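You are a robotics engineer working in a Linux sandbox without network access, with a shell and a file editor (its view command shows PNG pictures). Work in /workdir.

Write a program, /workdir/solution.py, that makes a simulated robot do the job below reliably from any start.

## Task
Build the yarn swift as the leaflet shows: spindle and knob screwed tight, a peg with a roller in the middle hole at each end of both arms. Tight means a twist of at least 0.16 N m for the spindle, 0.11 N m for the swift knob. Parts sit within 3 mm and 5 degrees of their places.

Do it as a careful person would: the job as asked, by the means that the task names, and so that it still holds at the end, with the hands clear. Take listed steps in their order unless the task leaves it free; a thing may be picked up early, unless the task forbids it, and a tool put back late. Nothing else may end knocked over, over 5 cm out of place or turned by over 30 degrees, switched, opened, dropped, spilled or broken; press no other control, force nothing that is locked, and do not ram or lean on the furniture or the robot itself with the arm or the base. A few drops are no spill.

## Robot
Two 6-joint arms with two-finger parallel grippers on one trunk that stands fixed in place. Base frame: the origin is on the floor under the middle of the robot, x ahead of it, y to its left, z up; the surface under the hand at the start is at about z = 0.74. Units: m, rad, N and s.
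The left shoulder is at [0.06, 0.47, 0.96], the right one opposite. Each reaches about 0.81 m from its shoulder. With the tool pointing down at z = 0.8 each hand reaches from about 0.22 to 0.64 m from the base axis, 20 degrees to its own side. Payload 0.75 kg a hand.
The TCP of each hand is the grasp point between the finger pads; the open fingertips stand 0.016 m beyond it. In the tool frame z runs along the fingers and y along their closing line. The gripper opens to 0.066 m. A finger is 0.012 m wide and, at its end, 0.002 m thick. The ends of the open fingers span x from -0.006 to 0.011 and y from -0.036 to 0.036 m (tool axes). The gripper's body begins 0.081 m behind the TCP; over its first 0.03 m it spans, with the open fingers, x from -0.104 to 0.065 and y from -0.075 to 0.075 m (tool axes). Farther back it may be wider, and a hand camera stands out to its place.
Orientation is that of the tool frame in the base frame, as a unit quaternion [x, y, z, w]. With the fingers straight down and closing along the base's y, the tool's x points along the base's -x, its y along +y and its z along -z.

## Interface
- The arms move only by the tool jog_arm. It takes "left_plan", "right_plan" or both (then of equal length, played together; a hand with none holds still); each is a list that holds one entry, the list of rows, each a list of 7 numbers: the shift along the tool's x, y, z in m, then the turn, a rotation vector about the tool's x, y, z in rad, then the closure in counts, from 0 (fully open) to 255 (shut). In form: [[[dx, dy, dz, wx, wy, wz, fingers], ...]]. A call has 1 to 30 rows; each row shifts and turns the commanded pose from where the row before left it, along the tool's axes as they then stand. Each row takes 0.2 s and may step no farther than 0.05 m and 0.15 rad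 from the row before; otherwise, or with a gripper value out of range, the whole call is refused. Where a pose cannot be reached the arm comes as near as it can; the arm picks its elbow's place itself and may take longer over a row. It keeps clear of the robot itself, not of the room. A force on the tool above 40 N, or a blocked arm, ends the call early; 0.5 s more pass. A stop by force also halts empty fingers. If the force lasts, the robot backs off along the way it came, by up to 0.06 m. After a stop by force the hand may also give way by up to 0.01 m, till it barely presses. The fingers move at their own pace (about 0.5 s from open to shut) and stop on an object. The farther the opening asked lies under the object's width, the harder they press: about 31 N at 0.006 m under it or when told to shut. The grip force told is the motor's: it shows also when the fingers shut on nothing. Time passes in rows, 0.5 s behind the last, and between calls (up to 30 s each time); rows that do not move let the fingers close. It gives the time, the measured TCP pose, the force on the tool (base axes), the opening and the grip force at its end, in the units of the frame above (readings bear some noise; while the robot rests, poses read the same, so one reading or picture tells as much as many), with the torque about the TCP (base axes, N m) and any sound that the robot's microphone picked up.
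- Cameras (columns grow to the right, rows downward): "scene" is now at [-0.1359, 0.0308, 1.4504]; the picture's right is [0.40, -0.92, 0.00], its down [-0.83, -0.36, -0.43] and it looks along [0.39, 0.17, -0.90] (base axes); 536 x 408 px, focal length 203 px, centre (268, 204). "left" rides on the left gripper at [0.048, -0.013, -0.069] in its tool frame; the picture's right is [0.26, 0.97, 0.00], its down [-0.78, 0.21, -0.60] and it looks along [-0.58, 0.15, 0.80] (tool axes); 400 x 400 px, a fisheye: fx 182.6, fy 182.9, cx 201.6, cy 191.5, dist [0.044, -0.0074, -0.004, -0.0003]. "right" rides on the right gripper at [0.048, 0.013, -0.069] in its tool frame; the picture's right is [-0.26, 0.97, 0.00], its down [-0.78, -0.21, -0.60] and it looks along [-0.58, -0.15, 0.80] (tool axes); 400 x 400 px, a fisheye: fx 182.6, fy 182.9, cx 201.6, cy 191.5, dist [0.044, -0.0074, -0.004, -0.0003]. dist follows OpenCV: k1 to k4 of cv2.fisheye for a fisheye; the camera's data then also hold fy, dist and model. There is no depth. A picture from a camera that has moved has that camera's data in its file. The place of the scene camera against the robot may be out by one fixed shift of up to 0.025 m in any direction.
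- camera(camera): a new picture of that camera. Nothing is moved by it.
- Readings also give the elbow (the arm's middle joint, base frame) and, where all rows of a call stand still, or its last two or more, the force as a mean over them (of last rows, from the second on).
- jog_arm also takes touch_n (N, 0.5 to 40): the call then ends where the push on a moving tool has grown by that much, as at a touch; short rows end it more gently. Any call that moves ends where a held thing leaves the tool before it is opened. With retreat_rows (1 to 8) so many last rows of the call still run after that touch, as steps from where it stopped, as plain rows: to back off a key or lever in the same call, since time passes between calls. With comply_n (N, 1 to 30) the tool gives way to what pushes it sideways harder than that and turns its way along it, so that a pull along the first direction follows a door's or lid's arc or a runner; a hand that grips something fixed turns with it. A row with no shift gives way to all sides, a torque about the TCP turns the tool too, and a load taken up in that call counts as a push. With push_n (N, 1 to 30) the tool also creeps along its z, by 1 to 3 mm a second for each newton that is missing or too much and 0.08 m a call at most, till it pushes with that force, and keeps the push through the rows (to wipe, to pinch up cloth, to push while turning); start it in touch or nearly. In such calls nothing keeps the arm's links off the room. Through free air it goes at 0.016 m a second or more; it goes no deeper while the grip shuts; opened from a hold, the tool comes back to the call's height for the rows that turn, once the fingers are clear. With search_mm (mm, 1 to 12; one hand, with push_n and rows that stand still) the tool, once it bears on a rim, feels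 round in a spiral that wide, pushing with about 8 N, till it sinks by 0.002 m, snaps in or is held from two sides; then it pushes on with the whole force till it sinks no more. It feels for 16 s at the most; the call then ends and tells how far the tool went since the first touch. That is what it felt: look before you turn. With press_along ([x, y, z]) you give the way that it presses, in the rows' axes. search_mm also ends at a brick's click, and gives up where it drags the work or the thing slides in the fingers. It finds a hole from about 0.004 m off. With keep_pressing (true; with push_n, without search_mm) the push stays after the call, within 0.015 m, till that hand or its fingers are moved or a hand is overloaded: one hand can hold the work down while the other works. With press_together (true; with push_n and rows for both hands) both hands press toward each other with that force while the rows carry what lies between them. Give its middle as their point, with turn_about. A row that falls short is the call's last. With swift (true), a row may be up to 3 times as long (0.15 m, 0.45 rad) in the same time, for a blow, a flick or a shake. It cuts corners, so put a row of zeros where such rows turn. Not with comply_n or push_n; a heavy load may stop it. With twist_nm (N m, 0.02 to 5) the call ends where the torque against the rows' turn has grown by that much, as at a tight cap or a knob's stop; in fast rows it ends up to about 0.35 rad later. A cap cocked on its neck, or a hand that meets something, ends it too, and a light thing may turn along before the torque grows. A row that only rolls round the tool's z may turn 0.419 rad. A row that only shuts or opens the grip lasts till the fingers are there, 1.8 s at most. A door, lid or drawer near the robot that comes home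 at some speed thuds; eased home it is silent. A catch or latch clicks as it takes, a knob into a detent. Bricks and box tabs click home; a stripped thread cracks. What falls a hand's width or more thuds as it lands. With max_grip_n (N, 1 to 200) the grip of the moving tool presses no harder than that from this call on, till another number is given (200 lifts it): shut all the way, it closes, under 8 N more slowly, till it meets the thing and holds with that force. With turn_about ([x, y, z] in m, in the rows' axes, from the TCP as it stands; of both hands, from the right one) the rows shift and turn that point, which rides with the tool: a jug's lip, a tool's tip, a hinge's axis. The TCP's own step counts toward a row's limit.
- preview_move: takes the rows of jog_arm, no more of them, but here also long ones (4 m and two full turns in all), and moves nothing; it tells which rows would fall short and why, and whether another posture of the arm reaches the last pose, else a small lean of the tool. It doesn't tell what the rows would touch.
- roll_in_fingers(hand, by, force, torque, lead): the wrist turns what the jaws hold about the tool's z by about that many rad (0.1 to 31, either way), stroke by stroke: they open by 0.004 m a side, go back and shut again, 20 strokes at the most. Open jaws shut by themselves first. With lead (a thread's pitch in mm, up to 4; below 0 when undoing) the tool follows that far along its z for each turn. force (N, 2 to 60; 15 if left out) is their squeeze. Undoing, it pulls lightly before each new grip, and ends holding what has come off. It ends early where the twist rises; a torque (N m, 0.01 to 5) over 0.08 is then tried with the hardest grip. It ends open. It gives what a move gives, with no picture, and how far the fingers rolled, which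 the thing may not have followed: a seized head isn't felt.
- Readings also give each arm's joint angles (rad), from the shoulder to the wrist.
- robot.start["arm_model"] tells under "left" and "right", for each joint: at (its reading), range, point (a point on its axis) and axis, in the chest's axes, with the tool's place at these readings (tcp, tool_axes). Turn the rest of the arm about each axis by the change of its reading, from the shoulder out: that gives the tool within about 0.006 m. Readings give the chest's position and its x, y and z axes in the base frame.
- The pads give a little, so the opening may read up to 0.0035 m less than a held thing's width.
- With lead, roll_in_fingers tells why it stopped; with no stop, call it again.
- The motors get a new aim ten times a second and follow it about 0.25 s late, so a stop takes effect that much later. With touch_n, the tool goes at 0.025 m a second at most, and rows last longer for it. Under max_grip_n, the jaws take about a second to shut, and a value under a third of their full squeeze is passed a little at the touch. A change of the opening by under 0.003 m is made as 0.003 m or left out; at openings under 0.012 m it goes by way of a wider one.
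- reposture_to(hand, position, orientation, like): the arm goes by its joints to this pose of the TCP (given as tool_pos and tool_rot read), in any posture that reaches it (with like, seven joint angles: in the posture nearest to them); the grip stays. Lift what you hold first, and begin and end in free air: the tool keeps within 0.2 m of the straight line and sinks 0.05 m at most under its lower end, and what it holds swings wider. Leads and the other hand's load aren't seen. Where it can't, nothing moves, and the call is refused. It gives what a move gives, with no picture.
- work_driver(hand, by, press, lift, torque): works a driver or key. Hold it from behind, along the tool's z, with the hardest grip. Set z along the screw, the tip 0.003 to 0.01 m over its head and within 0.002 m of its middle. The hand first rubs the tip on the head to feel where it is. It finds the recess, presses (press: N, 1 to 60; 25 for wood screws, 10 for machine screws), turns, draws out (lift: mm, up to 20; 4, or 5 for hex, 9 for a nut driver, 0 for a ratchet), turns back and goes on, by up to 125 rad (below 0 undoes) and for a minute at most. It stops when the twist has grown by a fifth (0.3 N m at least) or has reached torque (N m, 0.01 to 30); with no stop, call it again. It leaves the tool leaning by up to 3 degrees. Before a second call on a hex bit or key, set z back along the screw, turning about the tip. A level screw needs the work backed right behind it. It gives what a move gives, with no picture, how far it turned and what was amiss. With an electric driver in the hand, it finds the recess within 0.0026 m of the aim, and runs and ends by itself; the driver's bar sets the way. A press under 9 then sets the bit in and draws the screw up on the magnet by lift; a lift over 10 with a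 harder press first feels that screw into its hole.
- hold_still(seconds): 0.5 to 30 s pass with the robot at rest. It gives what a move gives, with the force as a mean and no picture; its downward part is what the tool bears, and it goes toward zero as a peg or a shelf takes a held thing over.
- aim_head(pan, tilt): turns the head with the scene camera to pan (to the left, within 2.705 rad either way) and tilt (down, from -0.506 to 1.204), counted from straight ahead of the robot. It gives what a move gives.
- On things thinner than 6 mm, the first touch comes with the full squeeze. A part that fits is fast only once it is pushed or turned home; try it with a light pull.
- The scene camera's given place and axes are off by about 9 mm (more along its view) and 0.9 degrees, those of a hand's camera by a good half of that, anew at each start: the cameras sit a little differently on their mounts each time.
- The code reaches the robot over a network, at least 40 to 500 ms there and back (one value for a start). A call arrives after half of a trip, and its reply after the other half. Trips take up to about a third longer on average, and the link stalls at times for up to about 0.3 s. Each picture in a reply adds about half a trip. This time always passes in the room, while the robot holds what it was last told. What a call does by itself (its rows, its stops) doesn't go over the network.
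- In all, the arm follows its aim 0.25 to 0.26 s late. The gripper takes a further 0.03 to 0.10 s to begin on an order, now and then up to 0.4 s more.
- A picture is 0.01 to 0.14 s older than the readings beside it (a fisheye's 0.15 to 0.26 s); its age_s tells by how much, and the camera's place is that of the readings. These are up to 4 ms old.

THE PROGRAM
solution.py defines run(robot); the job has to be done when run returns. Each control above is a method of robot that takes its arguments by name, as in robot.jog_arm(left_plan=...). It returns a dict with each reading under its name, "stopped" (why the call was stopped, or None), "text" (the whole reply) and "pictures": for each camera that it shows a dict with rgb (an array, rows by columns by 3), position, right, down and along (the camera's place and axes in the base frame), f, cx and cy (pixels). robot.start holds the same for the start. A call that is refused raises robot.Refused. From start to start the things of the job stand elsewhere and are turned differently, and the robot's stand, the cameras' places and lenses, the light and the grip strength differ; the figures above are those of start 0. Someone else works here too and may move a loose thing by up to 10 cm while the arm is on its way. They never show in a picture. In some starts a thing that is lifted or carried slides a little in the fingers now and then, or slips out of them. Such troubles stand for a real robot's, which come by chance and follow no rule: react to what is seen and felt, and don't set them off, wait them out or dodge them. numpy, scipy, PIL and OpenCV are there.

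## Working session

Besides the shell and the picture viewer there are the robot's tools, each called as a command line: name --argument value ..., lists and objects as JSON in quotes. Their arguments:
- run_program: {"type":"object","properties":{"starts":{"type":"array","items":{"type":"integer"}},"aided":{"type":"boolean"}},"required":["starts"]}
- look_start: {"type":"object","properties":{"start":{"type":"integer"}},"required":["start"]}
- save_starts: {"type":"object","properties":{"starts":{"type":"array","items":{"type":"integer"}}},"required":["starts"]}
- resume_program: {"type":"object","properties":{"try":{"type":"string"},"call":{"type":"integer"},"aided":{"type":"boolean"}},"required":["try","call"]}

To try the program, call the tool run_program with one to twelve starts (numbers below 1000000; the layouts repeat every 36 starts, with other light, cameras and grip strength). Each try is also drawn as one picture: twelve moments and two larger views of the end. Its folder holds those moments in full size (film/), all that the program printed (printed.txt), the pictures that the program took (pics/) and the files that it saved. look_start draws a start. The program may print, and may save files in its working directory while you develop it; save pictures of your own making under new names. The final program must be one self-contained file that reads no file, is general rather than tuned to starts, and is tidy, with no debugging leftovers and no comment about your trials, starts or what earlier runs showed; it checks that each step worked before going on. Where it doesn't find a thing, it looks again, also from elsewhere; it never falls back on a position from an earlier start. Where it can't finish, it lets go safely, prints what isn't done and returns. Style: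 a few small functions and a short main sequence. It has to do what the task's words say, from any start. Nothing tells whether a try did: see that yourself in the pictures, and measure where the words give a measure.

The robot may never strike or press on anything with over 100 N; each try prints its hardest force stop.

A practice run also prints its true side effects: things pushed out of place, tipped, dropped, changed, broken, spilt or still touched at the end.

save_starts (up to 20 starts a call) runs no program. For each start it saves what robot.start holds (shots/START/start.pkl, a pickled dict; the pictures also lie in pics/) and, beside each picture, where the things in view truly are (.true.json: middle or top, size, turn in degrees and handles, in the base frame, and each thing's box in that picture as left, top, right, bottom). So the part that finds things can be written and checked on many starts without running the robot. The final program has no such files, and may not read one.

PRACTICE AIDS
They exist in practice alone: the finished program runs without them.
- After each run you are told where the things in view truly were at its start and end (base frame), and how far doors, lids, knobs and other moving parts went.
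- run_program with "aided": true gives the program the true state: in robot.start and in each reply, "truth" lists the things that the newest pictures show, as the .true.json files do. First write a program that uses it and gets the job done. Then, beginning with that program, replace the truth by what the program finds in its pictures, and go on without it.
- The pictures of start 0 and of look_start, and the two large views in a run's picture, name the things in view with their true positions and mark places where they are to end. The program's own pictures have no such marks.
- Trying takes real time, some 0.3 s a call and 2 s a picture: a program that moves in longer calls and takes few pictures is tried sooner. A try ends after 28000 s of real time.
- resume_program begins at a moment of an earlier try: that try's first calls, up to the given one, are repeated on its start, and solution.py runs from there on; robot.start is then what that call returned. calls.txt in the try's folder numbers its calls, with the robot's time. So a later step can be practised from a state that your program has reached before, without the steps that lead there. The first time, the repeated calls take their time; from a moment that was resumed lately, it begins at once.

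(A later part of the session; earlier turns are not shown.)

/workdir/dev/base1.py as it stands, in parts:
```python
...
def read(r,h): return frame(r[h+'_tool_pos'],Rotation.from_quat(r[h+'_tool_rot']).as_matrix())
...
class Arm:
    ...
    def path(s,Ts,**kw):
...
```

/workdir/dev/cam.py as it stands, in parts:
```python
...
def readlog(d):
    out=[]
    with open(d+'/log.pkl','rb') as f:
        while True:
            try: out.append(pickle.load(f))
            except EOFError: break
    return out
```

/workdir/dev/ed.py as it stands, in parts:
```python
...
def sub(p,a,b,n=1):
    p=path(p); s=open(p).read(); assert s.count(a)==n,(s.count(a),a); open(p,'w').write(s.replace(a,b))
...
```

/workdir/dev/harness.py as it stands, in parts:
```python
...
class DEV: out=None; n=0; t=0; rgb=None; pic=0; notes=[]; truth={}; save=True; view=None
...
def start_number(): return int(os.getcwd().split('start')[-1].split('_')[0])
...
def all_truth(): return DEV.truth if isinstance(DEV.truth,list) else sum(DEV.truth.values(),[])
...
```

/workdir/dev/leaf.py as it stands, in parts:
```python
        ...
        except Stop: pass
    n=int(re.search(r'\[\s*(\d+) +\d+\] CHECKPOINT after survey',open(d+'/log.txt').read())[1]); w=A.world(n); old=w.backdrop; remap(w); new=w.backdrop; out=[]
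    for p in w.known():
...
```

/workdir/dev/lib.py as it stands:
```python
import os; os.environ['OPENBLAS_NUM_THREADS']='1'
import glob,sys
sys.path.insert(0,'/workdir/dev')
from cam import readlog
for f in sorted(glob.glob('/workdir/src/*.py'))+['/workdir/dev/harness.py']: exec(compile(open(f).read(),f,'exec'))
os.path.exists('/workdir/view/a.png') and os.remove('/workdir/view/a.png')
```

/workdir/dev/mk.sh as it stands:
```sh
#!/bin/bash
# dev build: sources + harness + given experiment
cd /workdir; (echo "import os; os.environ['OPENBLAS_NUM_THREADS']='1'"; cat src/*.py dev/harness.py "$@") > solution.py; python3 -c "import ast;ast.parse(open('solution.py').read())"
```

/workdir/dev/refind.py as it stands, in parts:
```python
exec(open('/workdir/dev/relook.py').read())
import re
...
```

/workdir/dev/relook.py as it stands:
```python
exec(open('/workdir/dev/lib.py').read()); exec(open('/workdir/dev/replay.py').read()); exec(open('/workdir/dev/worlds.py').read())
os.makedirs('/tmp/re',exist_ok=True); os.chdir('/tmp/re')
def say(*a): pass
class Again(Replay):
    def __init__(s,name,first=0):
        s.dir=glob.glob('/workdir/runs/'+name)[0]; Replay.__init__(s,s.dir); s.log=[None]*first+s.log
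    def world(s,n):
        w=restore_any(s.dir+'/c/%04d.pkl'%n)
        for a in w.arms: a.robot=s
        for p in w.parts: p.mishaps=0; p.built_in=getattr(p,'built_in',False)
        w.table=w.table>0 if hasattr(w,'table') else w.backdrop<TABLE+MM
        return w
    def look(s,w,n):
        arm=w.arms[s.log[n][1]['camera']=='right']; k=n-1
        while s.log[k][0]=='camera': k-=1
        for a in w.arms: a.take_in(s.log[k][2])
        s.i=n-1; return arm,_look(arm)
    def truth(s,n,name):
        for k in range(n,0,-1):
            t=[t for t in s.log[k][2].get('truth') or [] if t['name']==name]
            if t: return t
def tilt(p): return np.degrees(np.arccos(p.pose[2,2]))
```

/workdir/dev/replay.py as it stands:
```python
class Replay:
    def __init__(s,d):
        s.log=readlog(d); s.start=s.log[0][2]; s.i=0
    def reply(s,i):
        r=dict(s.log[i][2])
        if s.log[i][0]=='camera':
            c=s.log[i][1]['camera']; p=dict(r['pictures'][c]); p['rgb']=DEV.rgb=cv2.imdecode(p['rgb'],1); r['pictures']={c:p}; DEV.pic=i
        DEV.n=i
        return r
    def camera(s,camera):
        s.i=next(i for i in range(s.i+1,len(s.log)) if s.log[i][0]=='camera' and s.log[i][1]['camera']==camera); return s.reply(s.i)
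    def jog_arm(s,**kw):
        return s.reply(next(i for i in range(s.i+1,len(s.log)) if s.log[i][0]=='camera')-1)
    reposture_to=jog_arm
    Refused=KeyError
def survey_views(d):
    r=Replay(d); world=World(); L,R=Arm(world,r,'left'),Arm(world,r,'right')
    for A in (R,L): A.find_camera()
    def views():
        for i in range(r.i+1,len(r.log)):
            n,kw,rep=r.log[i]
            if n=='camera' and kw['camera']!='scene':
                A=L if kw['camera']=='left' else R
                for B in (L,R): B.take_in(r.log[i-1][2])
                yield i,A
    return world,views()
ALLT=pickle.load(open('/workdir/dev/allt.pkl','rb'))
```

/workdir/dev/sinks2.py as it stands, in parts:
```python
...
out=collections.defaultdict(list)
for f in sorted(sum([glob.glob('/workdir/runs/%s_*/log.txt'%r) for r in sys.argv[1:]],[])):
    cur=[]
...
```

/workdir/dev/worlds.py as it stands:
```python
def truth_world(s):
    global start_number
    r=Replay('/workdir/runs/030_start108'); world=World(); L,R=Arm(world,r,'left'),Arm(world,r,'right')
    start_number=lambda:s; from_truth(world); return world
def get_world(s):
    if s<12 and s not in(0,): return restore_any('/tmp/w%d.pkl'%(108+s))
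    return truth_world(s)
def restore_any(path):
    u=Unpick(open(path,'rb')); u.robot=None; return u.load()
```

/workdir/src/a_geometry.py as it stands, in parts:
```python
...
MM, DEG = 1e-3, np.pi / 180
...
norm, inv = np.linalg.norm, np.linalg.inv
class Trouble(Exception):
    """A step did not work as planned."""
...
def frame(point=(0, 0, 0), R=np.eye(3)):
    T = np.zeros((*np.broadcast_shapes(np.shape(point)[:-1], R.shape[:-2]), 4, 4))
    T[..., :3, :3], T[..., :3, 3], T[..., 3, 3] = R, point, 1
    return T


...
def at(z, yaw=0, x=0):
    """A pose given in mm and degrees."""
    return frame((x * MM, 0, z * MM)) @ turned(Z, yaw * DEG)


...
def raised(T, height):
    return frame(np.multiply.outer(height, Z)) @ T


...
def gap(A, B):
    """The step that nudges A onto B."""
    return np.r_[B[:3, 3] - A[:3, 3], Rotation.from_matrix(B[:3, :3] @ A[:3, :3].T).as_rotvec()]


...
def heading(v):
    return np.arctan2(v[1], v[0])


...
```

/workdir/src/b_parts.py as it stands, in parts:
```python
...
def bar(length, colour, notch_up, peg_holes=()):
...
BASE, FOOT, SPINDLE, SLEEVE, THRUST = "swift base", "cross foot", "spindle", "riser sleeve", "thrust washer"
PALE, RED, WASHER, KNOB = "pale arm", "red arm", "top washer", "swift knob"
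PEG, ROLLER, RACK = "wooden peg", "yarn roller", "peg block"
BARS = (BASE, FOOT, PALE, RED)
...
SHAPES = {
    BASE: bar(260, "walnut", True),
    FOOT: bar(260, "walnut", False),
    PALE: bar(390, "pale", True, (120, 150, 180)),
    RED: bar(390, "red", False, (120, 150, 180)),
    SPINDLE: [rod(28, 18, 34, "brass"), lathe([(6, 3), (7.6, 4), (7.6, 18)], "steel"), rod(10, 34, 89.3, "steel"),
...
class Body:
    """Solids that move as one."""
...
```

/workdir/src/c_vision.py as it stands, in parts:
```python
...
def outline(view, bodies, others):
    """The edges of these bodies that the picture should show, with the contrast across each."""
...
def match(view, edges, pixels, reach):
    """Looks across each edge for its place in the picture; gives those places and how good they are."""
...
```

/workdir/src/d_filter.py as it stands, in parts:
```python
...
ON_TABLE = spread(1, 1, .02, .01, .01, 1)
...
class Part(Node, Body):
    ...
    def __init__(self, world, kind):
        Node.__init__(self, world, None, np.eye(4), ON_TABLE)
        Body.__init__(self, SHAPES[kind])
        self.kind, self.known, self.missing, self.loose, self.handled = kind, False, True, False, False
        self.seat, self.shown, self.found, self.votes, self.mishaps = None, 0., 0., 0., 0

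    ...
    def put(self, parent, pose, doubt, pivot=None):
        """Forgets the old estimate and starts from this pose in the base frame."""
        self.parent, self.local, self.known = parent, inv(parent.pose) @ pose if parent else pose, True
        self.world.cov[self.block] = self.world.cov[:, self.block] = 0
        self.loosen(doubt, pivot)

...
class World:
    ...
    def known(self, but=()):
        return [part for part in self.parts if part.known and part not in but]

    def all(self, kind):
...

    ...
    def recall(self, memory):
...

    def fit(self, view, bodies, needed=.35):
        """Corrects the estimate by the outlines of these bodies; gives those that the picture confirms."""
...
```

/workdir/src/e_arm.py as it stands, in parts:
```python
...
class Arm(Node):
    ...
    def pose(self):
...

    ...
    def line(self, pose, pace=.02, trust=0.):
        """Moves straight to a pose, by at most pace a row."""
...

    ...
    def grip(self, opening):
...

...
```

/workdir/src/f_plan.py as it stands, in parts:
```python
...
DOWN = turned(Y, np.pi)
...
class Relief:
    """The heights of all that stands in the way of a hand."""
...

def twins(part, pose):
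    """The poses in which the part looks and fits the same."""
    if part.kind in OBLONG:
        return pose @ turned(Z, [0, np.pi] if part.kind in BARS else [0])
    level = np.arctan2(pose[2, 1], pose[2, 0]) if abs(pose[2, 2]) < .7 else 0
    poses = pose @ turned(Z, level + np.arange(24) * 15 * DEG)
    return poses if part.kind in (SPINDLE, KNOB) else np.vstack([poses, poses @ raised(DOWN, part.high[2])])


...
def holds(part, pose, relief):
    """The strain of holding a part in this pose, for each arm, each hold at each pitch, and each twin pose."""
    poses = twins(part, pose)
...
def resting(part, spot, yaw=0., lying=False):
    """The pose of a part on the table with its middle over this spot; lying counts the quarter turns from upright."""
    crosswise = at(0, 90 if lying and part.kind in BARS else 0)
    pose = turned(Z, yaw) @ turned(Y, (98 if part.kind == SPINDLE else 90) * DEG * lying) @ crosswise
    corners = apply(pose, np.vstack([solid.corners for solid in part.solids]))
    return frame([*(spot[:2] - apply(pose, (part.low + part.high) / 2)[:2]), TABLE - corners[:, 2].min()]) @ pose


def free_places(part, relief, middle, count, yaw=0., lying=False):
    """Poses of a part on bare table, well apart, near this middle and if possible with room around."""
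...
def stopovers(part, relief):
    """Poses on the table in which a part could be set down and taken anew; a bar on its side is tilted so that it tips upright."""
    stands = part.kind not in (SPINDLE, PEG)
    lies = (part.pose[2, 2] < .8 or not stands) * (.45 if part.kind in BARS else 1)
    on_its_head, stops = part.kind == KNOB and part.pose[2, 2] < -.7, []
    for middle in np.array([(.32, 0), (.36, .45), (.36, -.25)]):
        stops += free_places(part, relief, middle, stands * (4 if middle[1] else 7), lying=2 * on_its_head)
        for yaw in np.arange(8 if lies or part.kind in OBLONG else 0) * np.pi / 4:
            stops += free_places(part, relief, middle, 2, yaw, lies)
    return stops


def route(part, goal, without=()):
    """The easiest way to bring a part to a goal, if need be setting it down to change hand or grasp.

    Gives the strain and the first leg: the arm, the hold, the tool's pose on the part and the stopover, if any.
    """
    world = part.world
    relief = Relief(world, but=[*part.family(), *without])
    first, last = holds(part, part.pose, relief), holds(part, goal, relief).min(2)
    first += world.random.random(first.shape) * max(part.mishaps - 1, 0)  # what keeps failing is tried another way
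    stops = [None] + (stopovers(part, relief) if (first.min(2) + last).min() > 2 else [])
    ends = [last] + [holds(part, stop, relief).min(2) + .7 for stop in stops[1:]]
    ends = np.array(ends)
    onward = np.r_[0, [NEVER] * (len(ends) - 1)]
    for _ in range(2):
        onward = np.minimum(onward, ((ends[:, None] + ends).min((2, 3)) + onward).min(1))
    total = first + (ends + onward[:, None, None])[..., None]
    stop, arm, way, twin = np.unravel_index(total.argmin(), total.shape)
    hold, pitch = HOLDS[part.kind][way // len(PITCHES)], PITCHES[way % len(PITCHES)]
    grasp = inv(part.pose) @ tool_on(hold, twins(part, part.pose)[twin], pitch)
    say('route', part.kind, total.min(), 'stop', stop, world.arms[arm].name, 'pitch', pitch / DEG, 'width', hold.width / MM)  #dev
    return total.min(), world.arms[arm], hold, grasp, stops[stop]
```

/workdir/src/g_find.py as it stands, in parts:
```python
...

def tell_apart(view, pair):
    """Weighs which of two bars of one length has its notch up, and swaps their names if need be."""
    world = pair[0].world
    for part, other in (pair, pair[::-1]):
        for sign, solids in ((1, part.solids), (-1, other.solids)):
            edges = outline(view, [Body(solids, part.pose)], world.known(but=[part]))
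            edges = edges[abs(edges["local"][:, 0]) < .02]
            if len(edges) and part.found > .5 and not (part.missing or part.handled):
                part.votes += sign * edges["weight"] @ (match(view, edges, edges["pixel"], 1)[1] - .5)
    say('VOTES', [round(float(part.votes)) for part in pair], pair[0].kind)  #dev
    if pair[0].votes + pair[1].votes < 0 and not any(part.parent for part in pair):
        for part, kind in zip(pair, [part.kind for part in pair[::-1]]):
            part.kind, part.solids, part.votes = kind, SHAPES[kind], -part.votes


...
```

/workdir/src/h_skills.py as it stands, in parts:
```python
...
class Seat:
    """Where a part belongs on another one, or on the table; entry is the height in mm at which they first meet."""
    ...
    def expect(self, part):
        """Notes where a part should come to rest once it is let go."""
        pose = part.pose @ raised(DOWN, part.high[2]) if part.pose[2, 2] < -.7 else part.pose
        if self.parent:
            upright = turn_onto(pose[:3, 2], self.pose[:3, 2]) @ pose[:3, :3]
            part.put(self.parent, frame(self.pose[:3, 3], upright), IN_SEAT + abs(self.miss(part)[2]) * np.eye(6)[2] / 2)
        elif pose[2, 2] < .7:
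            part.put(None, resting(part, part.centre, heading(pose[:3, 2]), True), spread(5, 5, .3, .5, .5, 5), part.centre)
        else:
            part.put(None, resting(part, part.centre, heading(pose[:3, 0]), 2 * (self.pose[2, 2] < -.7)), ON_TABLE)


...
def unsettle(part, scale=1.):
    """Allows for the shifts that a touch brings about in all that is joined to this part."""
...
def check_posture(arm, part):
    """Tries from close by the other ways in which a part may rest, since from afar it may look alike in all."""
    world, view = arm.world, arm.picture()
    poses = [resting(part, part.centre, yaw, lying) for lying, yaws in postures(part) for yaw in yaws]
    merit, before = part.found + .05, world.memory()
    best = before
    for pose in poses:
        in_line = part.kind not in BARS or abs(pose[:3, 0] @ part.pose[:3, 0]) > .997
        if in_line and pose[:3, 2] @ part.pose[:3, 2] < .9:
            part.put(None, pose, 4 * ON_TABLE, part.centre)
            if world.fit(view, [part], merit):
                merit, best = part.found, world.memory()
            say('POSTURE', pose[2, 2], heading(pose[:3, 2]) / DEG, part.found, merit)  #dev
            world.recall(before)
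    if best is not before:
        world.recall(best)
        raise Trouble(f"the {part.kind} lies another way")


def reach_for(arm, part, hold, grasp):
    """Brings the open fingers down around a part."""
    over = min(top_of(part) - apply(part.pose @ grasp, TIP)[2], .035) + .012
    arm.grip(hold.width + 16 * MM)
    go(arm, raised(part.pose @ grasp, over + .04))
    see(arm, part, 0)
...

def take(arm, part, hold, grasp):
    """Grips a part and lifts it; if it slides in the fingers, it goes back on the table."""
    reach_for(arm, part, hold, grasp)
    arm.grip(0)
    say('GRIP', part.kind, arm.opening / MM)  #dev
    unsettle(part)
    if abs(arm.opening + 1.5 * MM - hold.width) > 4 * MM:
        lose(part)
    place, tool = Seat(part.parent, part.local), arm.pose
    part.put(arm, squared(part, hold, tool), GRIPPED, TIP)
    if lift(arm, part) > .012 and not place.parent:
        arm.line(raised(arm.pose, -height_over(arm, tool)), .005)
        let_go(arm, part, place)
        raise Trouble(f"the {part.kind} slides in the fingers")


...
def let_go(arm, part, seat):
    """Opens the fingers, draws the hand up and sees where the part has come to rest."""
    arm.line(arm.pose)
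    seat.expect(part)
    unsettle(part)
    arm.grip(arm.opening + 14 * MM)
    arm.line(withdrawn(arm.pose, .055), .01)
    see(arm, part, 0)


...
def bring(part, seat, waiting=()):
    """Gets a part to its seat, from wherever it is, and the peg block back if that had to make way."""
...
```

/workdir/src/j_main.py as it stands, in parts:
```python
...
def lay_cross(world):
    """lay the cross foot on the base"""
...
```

```bash
cd /workdir && mkdir -p old/ctx14 && cp src/*.py old/ctx14/ && cat dev/xbar.py dev/ed.py; grep -n "class Body" -A16 src/*.py | cut -d- -f3- | head -24; grep -nE "BASE|FOOT|PALE|RED" src/b_parts.py; grep -n "def bar" -A14 src/b_parts.py
python3 - <<'E'
exec(open('dev/ed.py').read())
# stopovers that were already used
sub('d_',"self.seat, self.shown, self.found, self.votes, self.mishaps = None, 0., 0., 0., 0","self.seat, self.stops, self.shown, self.found, self.votes, self.mishaps = None, [], 0., 0., 0., 0")
sub('f_',"""    stops = [None] + (stopovers(part, relief) if (first.min(2) + last).min() > 2 else [])
    ends = [last] + [holds(part, stop, relief).min(2) + .7 for stop in stops[1:]]
    ends = np.array(ends)
""","""    stops = stopovers(part, relief) if (first.min(2) + last).min() > 2 else []
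    stops = [None] + [stop for stop in stops if all(norm(gap(stop, used)) > .03 for used in part.stops[-3:])]
    ends = np.array([last] + [holds(part, stop, relief).min(2) + .7 + len(part.stops) for stop in stops[1:]])
""")
sub('h_',"""            take(arm, part, hold, grasp)
        if goals:""","""            take(arm, part, hold, grasp)
            if stop is not None:
                part.stops.append(stop)
        if goals:""")
# bars that lie upside down
sub('f_',"crosswise = at(0, 90 if lying and part.kind in BARS else 0)","crosswise = at(0, 90 if lying % 2 and part.kind in BARS else 0)")
sub('f_','''    """Poses on the table in which a part could be set down and taken anew; a bar on its side is tilted so that it tips upright."""
    stands = part.kind not in (SPINDLE, PEG)
    lies = (part.pose[2, 2] < .8 or not stands) * (.45 if part.kind in BARS else 1)
    on_its_head, stops = part.kind == KNOB and part.pose[2, 2] < -.7, []
''','''    """Poses on the table in which a part could be set down and taken anew; a fallen bar goes on an edge, to tip on from there."""
    stands = part.kind not in (SPINDLE, PEG)
    lies = (part.pose[2, 2] < .8 or not stands) * (.45 if part.kind in BARS else 1)
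    on_its_head, stops = part.kind in (*BARS, KNOB) and part.pose[2, 2] < -.7, []
''')
sub('f_',"""            stops += free_places(part, relief, middle, 2, yaw, lies)
""","""            stops += free_places(part, relief, middle, 2, yaw, lies)
            if on_its_head and part.kind in BARS:
                stops += free_places(part, relief, middle, 2, yaw, 1.42)
""")
sub('h_',"""    arm.line(arm.pose)
    seat.expect(part)
    unsettle(part)
    arm.grip(arm.opening + 14 * MM)
""","""    on_edge = part.kind in BARS and -.9 < seat.pose[2, 2] < -.3
    arm.line(arm.pose)
    seat.expect(part)
    unsettle(part)
    arm.grip(arm.opening + (7 if on_edge else 14) * MM)
    if on_edge:  # the upper finger pulls it over onto its side
        arm.line(frame(-.028 * part.pose[:3, 2]) @ arm.pose, .003)
        part.local = part.local @ frame(-.012 * Z)
""")
sub('g_','''def tell_apart(view, pair):
    """Weighs which of two bars of one length has its notch up, and swaps their names if need be."""
    world = pair[0].world
    for part, other in (pair, pair[::-1]):
        for sign, solids in ((1, part.solids), (-1, other.solids)):
            edges = outline(view, [Body(solids, part.pose)], world.known(but=[part]))
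            edges = edges[abs(edges["local"][:, 0]) < .02]
            if len(edges) and part.found > .5 and not (part.missing or part.handled):
                part.votes += sign * edges["weight"] @ (match(view, edges, edges["pixel"], 1)[1] - .5)
''','''def notch_votes(view, part, rival):
    """How much better the edges about a bar's notch fit the picture than those of a rival body in its place."""
    votes = 0.
    for sign, body in ((1, part), (-1, rival)):
        edges = outline(view, [Body(body.solids, body.pose)], part.world.known(but=[part]))
        edges = edges[abs(edges["local"][:, 0]) < .02]
        if len(edges) and part.found > .5:
            votes += sign * edges["weight"] @ (match(view, edges, edges["pixel"], 1)[1] - .5)
    return votes


def tell_apart(view, pair):
    """Weighs which of two bars of one length has its notch up, and swaps their names if need be."""
    for part, other in (pair, pair[::-1]):
        if not (part.missing or part.handled):
            part.votes += notch_votes(view, part, Body(other.solids, part.pose))
''')
E
sed -n '/^class Arm/,$p' src/e_arm.py | grep -n "def line" -A22
```

```text
def rolled_drop(world,part,home,height):
    cost,arm,hold,grasp,_=route(part,home.pose); take(arm,part,hold,grasp)
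    relief=Relief(world,but=[part])
    poses=np.array([raised(p,height) for yaw in np.arange(8)*np.pi/4 for p in free_places(part,relief,np.array([.4,.5]),2,yaw,70/90)])
    tools=np.vstack([twins(part,p)@inv(part.local) for p in poses]); c=strain(arm,tools,.05,relief); say('ROLLED',c.min())
    if c.min()>=NEVER: return
    go(arm,tools[c.argmin()]); arm.line(tools[c.argmin()]); arm.grip(.045); arm.line(withdrawn(arm.pose,.05),.045); arm.line(raised(arm.pose,.05))
    t=truth_of(arm,part); say('DROPPED rolled',part.kind,height,(part.centre/MM).round(),t and (t['centre'],t['yaw'],t['tilt']))
    part.put(None,resting(part,part.centre,heading(part.pose[:3,0])),ON_TABLE); part.missing=True
def experiment(world):
    for i,kind in enumerate([RED,PALE,FOOT,RED,PALE,BASE,FOOT]):
        part=world.all(kind)[0]
        if part.pose[2,2]<.9: continue
        home=Seat(None,part.pose); part.seat=home; DEV.bad=0; DEV.limit=4
        say('TRIAL',i,kind)
        try:
            if i<3:
                cost,arm,hold,grasp,_=route(part,home.pose); persist(world,lambda: arm.load or find_missing(world) and take(arm,part,hold,grasp) or True)
                arm.line(raised(arm.pose,.09)); DEV.want=lambda p: True
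                try: travel(arm,frame((0,-.22 if i<2 else .22,0))@arm.pose)
                except Trouble as e: back_off(world)
                DEV.want=lambda p: False
            else: rolled_drop(world,part,home,(.036,.045,.06)[(start_number()+i)%3])
            t=truth_of(world.arms[0],part)
            if t and t['tilt']>135: raise DeadEnd('upside down')
            bring(part,home); t=truth_of(world.arms[0],part); say('RECOVERED',kind,t and (t['centre'],t['yaw'],t['tilt']))
        except (Trouble,DeadEnd,Enough) as e:
            DEV.bad=0; say('TRIAL FAILED',kind,e); DEV.want=lambda p: False; back_off(world)
            if part.parent: return
            t=truth_of(world.arms[0],part)
            if not t: return
            part.put(None,frame(t['centre'])@turned(Z,t['yaw']*DEG)@turned(X,t['tilt']*DEG)@frame(-.01*Z),ON_TABLE); part.missing=False
            world.backdrop=np.maximum(world.backdrop,heights_of([part])); part.known=False; part.shown=0
STEPS=[survey,experiment]
def path(p): return p if p[0]=='/' else '/workdir/'+p if '/' in p else __import__('glob').glob('/workdir/src/%s*'%p)[0]
def sub(p,a,b,n=1):
    p=path(p); s=open(p).read(); assert s.count(a)==n,(s.count(a),a); open(p,'w').write(s.replace(a,b))
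def span(p,a,b,new):
    p=path(p); s=open(p).read(); i=s.index(a); j=s.index(b,i+1) if b else len(s); open(p,'w').write(s[:i]+new+s[j:])
src/b_parts.py:116:class Body:
    """Solids that move as one."""

    parent, missing, built_in = None, False, False

    def __init__(self, solids, pose=None):
        self.solids = solids
        corners = np.vstack([solid.corners for solid in solids])
        self.low, self.high = corners.min(0), corners.max(0)
        self.bounds = np.c_[np.vstack([np.eye(3), -np.eye(3)]), np.r_[-self.high, self.low]]
        if pose is not None:
            self.pose = pose


PALM = box((-104, 65), (-75, 75), (-240, -66), "finger", step=999)
PLATE = Body([box((-240, 183), (-600, 600), (770, 832), "black", step=999)], np.eye(4))
MOUNTS = Body([box((-100, 170), (y - 110, y + 110), (832, 1050), "black", step=999) for y in (-470, 470)], np.eye(4))
92:BASE, FOOT, SPINDLE, SLEEVE, THRUST = "swift base", "cross foot", "spindle", "riser sleeve", "thrust washer"
93:PALE, RED, WASHER, KNOB = "pale arm", "red arm", "top washer", "swift knob"
95:BARS = (BASE, FOOT, PALE, RED)
99:    BASE: bar(260, "walnut", True),
100:    FOOT: bar(260, "walnut", False),
101:    PALE: bar(390, "pale", True, (120, 150, 180)),
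102:    RED: bar(390, "red", False, (120, 150, 180)),
67:def bar(length, colour, notch_up, peg_holes=()):
68-    def level(z):
69-        return z if notch_up else 20 - z
70-
71-    end = length / 2
72-    cheek = [(14.3, 10), (14.3, 18.5), (15.8, 20), (end, 20), (end, 10)]
73-    return [box((-end, end), (-14, 14), (level(0), 10), colour),
74-            *[Solid([(side * x, y, level(z)) for x, z in cheek for y in (-14, 14)], colour) for side in (-1, 1)],
75-            *([Bore(10.8, 1, 9, colour)] if notch_up else chamfered_bore(10, 20, colour)),
76-            *[Bore(10.4, 5, 19, colour, side * x) for x in peg_holes for side in (-1, 1)]]
77-
78-
79-def fingers(opening):
80-    """The two fingers in the tool frame."""
81-    shape = [(-1.4, 0, 16.9), (8.5, 0, 16.9), (-1.4, 1.6, 16.9), (8.5, 1.6, 16.9),
107:    def line(self, pose, pace=.02, trust=0.):
108-        """Moves straight to a pose, by at most pace a row."""
109-        self.run(self.joints_for(between(self.pose, pose, pace)), trust=trust)
110-
111-    def approach(self, pose, trust):
112-        """Comes down on a pose in free air, always in the same way, and learns from what is amiss."""
113-        joints, above = self.joints_for(raised(pose, [0, .005]))
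114-        run_up = RUN_UP * np.where([0, 0, 1, 0, 1, 0], np.sign(above - joints), [1, -1, 0, -1, 0, 1])
115-        self.run(joints + np.outer([1, 1, .8, .6, .45, .3, .15, 0], run_up), trust=trust)
116-        say('approach', mm(gap(pose, self.pose)))  #dev
117-
118-    def grip(self, opening):
119-        before, self.closure = self.closure, int(np.clip(round(255 * (1 - opening / WIDE)), 0, 255))
120-        if self.closure != before:
121-            self.send([self.aim])
122-
123-    def steady_twist(self):
124-        return np.mean([self.twist] + [self.robot.hold_still(seconds=.5)[self.name + "_ft_torque"][2] for _ in range(3)])
125-
126-    def picture(self):
127-        """Takes a picture and scales its colours to those of the table."""
128-        kept = np.exp(-.02 - norm(self.joints - self.looked_at) / .8)
129-        wobble, cov = slice(self.block.start, self.block.start + 6), self.world.cov
```

```bash
cd /workdir && cat > /tmp/t2.py <<'E'
exec(open('/workdir/dev/relook.py').read())
import re
DEV.save=False
out={k:[] for k in BARS}
for d in sorted(glob.glob('/workdir/runs/06[02]_*'))[int(sys.argv[1])::2]:
    if not os.path.exists(d+'/log.pkl'): continue
    A=Again(os.path.basename(d)); L=open(d+'/log.txt').read().split('\n')
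    for l in L:
        m=re.match(r'\[(\d+) \d+\] route (swift base|cross foot|pale arm|red arm) ',l)
        if m and ' 1000.0 ' not in l:
            n=int(m.group(1))+1
            while A.log[n][0]!='camera': n+=1
            try:
                w=A.world(n-1); arm,_=A.look(w,n)
            except Exception as e: print('skip',e); continue
            p=w.all(m.group(2))[0]
            v=notch_votes(arm.view,p,Body(p.solids,p.pose@raised(DOWN,p.high[2]))); f=p.found
            p.put(None,p.pose@raised(DOWN,p.high[2]),4*ON_TABLE,p.centre); w.fit(arm.view,[p])
            v2=notch_votes(arm.view,p,Body(p.solids,p.pose@raised(DOWN,p.high[2])))
            out[p.kind].append('%.0f/%.0f(%.2f/%.2f)'%(v,v2,f,p.found))
for k in out: print(k,*out[k])
E
(timeout 200 python3 /tmp/t2.py 0 & timeout 200 python3 /tmp/t2.py 1; wait)
```

```text
swift base 13/-10(0.70/0.91) -1/2(0.60/0.85) 1/2(0.55/0.87) 15/-20(0.80/0.86) 11/-14(0.79/0.91) 0/0(0.00/0.01) 27/-26(0.67/0.57) 2/-8(0.64/0.94) 10/-11(0.78/0.97) 10/-9(0.73/0.94) 13/-13(0.82/0.97) 15/-14(0.75/0.90) 11/-15(0.73/0.97) 11/-14(0.71/0.87) 10/-11(0.70/0.86) 9/-5(0.56/0.75)
cross foot 32/-31(0.59/0.54) 24/-23(0.79/0.70) 30/-28(0.83/0.62) 45/-40(0.78/0.58) 14/-15(0.67/0.60) 29/-28(0.71/0.60) 30/-32(0.73/0.57) 27/-27(0.80/0.73) 29/-28(0.80/0.70) 34/-35(0.88/0.80) 17/-16(0.79/0.71) 16/-13(0.73/0.65) 40/0(0.71/0.49)
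pale arm 17/-16(0.97/0.97) 26/-18(0.95/0.91) 27/-24(0.94/0.93) 29/-27(0.96/0.95) 22/-21(0.99/0.97) 16/-12(0.90/0.94) 28/-27(0.97/0.92) 18/-20(0.98/0.97) 21/-23(0.97/0.92) 36/-35(0.99/0.96) 21/-23(0.97/0.91) 22/-22(0.95/0.97)
red arm 29/-32(0.90/0.77) 22/-22(0.87/0.76) -38/48(0.69/0.88) 50/-50(0.89/0.69) 25/-26(0.88/0.74) 28/-25(0.90/0.73) 27/-24(0.89/0.78) 35/-31(0.92/0.80) 29/-29(0.88/0.72) 34/-38(0.92/0.73) 43/-43(0.89/0.59) 30/-30(0.90/0.80) 35/-34(0.89/0.69) 26/-24(0.87/0.74) 26/-27(0.92/0.84)
swift base 7/-9(0.59/0.78) 25/-25(0.68/0.56) 10/-15(0.63/0.88) 12/-12(0.76/0.88) 12/-12(0.81/0.95) 4/-1(0.70/0.89) 18/-1(0.79/0.95) 5/-5(0.71/0.93) 19/-4(0.77/0.95) 16/-15(0.82/0.91) 5/-7(0.59/0.79) 5/-8(0.76/0.91) 8/-8(0.66/0.92) 12/-12(0.77/0.92) 12/-10(0.87/0.92) 13/-11(0.86/0.96)
cross foot 33/-32(0.80/0.79) 20/-21(0.64/0.59) 31/-32(0.63/0.52) 0/0(0.49/0.45) 40/0(0.70/0.49) 37/-36(0.76/0.54) 22/-23(0.73/0.67) 23/-20(0.76/0.69) 33/0(0.57/0.48) 28/-26(0.81/0.74) 32/-32(0.79/0.76) 31/-33(0.62/0.58) 31/-34(0.86/0.73)
pale arm 21/-21(0.95/0.93) 25/-23(0.97/0.96) 19/-6(0.88/0.95) 25/-24(0.97/0.96) 26/-26(0.97/0.92) 22/-20(0.96/0.97) 17/-16(0.97/0.97) 32/-31(0.93/0.92) 26/-28(0.95/0.87) 21/-19(0.97/0.97) 21/-20(0.97/0.97)
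red arm 21/-25(0.88/0.77) 30/-33(0.91/0.80) 28/-29(0.90/0.76) 32/-30(0.85/0.74) 0/0(0.19/0.25) 0/0(0.18/0.18) 0/0(0.12/0.37) 0/0(0.13/0.30) 0/0(0.11/0.22) 34/-35(0.92/0.73) 26/-25(0.89/0.69) 24/-25(0.90/0.78) 34/-29(0.92/0.78) 29/-22(0.89/0.71) 33/-33(0.95/0.80) 26/-25(0.86/0.73) 25/-24(0.89/0.78)
```

```bash
cd /workdir && python3 - <<'E'
exec(open('dev/ed.py').read())
sub('g_',"        if len(edges) and part.found > .5:\n            votes +=","        if len(edges):\n            votes +=")
sub('g_',"        if not (part.missing or part.handled):\n            part.votes","        if part.found > .5 and not (part.missing or part.handled):\n            part.votes")
sub('h_',"""        in_line = part.kind not in BARS or abs(pose[:3, 0] @ part.pose[:3, 0]) > .997
        if in_line and pose[:3, 2] @ part.pose[:3, 2] < .9:
""","""        along, _, up = np.diag(pose[:3, :3].T @ part.pose[:3, :3])
        if up < .9 and (part.kind not in BARS or abs(along) > .997 and up > -.9):
""")
sub('h_',"""    if best is not before:
        world.recall(best)
        raise Trouble(f"the {part.kind} lies another way")
""","""    world.recall(best)
    rival = Body(part.solids, overturned(part, part.pose))
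    if part.kind in BARS: say('NOTCH', part.kind, part.pose[2, 2], notch_votes(view, part, rival))  #dev
    if part.kind in BARS and notch_votes(view, part, rival) < -4:
        part.put(None, rival.pose, ON_TABLE)
    elif best is before:
        return
    raise Trouble(f"the {part.kind} lies another way")
""")
sub('h_',"pose = part.pose @ raised(DOWN, part.high[2]) if part.pose[2, 2] < -.7","pose = overturned(part, part.pose) if part.pose[2, 2] < -.7")
sub('f_',"np.vstack([poses, poses @ raised(DOWN, part.high[2])])","np.vstack([poses, overturned(part, poses)])")
sub('f_','''def twins(part, pose):''','''def overturned(part, pose):
    return pose @ raised(DOWN, part.high[2])


def twins(part, pose):''')
E
cat > dev/xflip.py <<'E'

def tr(world,part):
    world.arms[0].robot.camera(camera='scene')
    return [(t['centre'],t['yaw'],t['tilt']) for t in all_truth() if t['name']==part.kind][:1]
_let_go,_check=let_go,check_posture
def let_go(arm,part,seat):
    try: _let_go(arm,part,seat)
    finally:
        if part.kind in BARS: say('LETGO',part.kind,seat.pose[2,2],part.pose[2,2],(part.centre/MM).round(),tr(arm.world,part))
def check_posture(arm,part):
    if not DEV.lie: _check(arm,part)
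DEV.lie=False
def experiment(world):
    n=start_number()
    if n>5000:
        lay_cross(world)
        base, spindle = world.all(BASE) + world.all(SPINDLE)
        if n==5032: bring(spindle, Seat(base, at(7), 10))
        return
    part=world.all(BARS[n%4])[0]; home=Seat(None,part.pose)
    DEV.lie=True; real=part.solids
    part.solids=SHAPES[BARS[(n%4)^1]] if n%4<2 else bar(390,'pale' if n%4==2 else 'red',n%4==3,(120,150,180))
    part.put(None,overturned(part,part.pose),2*ON_TABLE)
    bring(part,Seat(None,free_places(part,Relief(world,but=[part]),np.array([.4,.5]),1,heading(home.pose[:3,0]))[0]))
    say('FLIPPED',part.kind,tr(world,part))
    DEV.lie=False; part.solids=real; part.stops=[]; part.missing=True
    place=free_places(part,Relief(world),np.array([.4,.4]),1,heading(home.pose[:3,0]))
    bring(part,Seat(None,place[0]) if place else home)
    say('RECOVERED',part.kind,tr(world,part))
STEPS=[survey,experiment]; DEV.limit=7
E
bash dev/mk.sh dev/xflip.py
cat > /tmp/t3.py <<'E'
exec(open('/workdir/dev/relook.py').read())
import re
def say(*a):
    if a[0]=='route': print('  ',*a)
for name in ('060_start3628','062_start4120'):
    A=Again(name); n=[int(re.match(r'\[(\d+)',l).group(1)) for l in open(A.dir+'/log.txt') if 'CHECKPOINT after survey' in l][0]
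    for k in (BASE,RED):
        w=A.world(n)
        for p in w.parts: p.stops=[]
        p=w.all(k)[0]; goal=p.pose; p.put(None,overturned(p,p.pose),ON_TABLE)
        for i in range(4):
            t=time.process_time(); c,arm,hold,grasp,stop=route(p,goal); print(time.process_time()-t, stop is not None and stop[2,2])
            if stop is None: break
            p.stops.append(stop); p.put(None,stop,ON_TABLE); Seat(None,stop).expect(p); print('   z after',p.pose[2,2], p.pose[:3,2]@stop[:3,2], p.pose[:3,0]@stop[:3,0])
E
python3 /tmp/t3.py
```

```text
   route swift base 18.398698744981747 stop 31 left pitch 180.0 width 28.0
9.476112156 -0.6129070536529763
   z after 2.220446049250313e-16 0.7901550123756904 0.9999999999999999
   route swift base 10.88555032569436 stop 39 left pitch 0.0 width 20.0
5.400154813 0.760405965600031
   z after 1.0 0.760405965600031 1.0
   route swift base 0.023626739750262065 stop 0 left pitch 0.0 width 28.0
0.1764487189999997 False
   route red arm 18.346045501210888 stop 59 left pitch 180.0 width 28.0
9.946988357000002 -0.6129070536529763
   z after 2.220446049250313e-16 0.7901550123756905 1.0
   route red arm 10.854474456121421 stop 15 left pitch 0.0 width 20.0
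5.286353000000002 0.760405965600031
   z after 1.0 0.760405965600031 1.0
   route red arm 0.020842372244683223 stop 0 left pitch 0.0 width 28.0
0.1619271419999997 False
   route swift base 18.361531190715905 stop 15 left pitch 180.0 width 28.0
9.502579256999997 -0.6129070536529763
   z after 2.220446049250313e-16 0.7901550123756904 0.9999999999999999
   route swift base 10.866367258809268 stop 32 left pitch 0.0 width 20.0
5.167355127 0.760405965600031
   z after 1.0 0.760405965600031 1.0
   route swift base 0.019409633732982278 stop 0 left pitch 0.0 width 28.0
0.1564349790000037 False
   route red arm 18.710255407901762 stop 51 left pitch 180.0 width 28.0
9.072538335000004 -0.6129070536529763
   z after 2.220446049250313e-16 0.7901550123756904 0.9999999999999999
   route red arm 11.075732309130766 stop 37 left pitch 0.0 width 20.0
5.054792361000004 0.760405965600031
   z after 1.0 0.760405965600031 1.0
   route red arm 0.10972085564923342 stop 0 left pitch 0.0 width 28.0
0.15609563099999946 False
```

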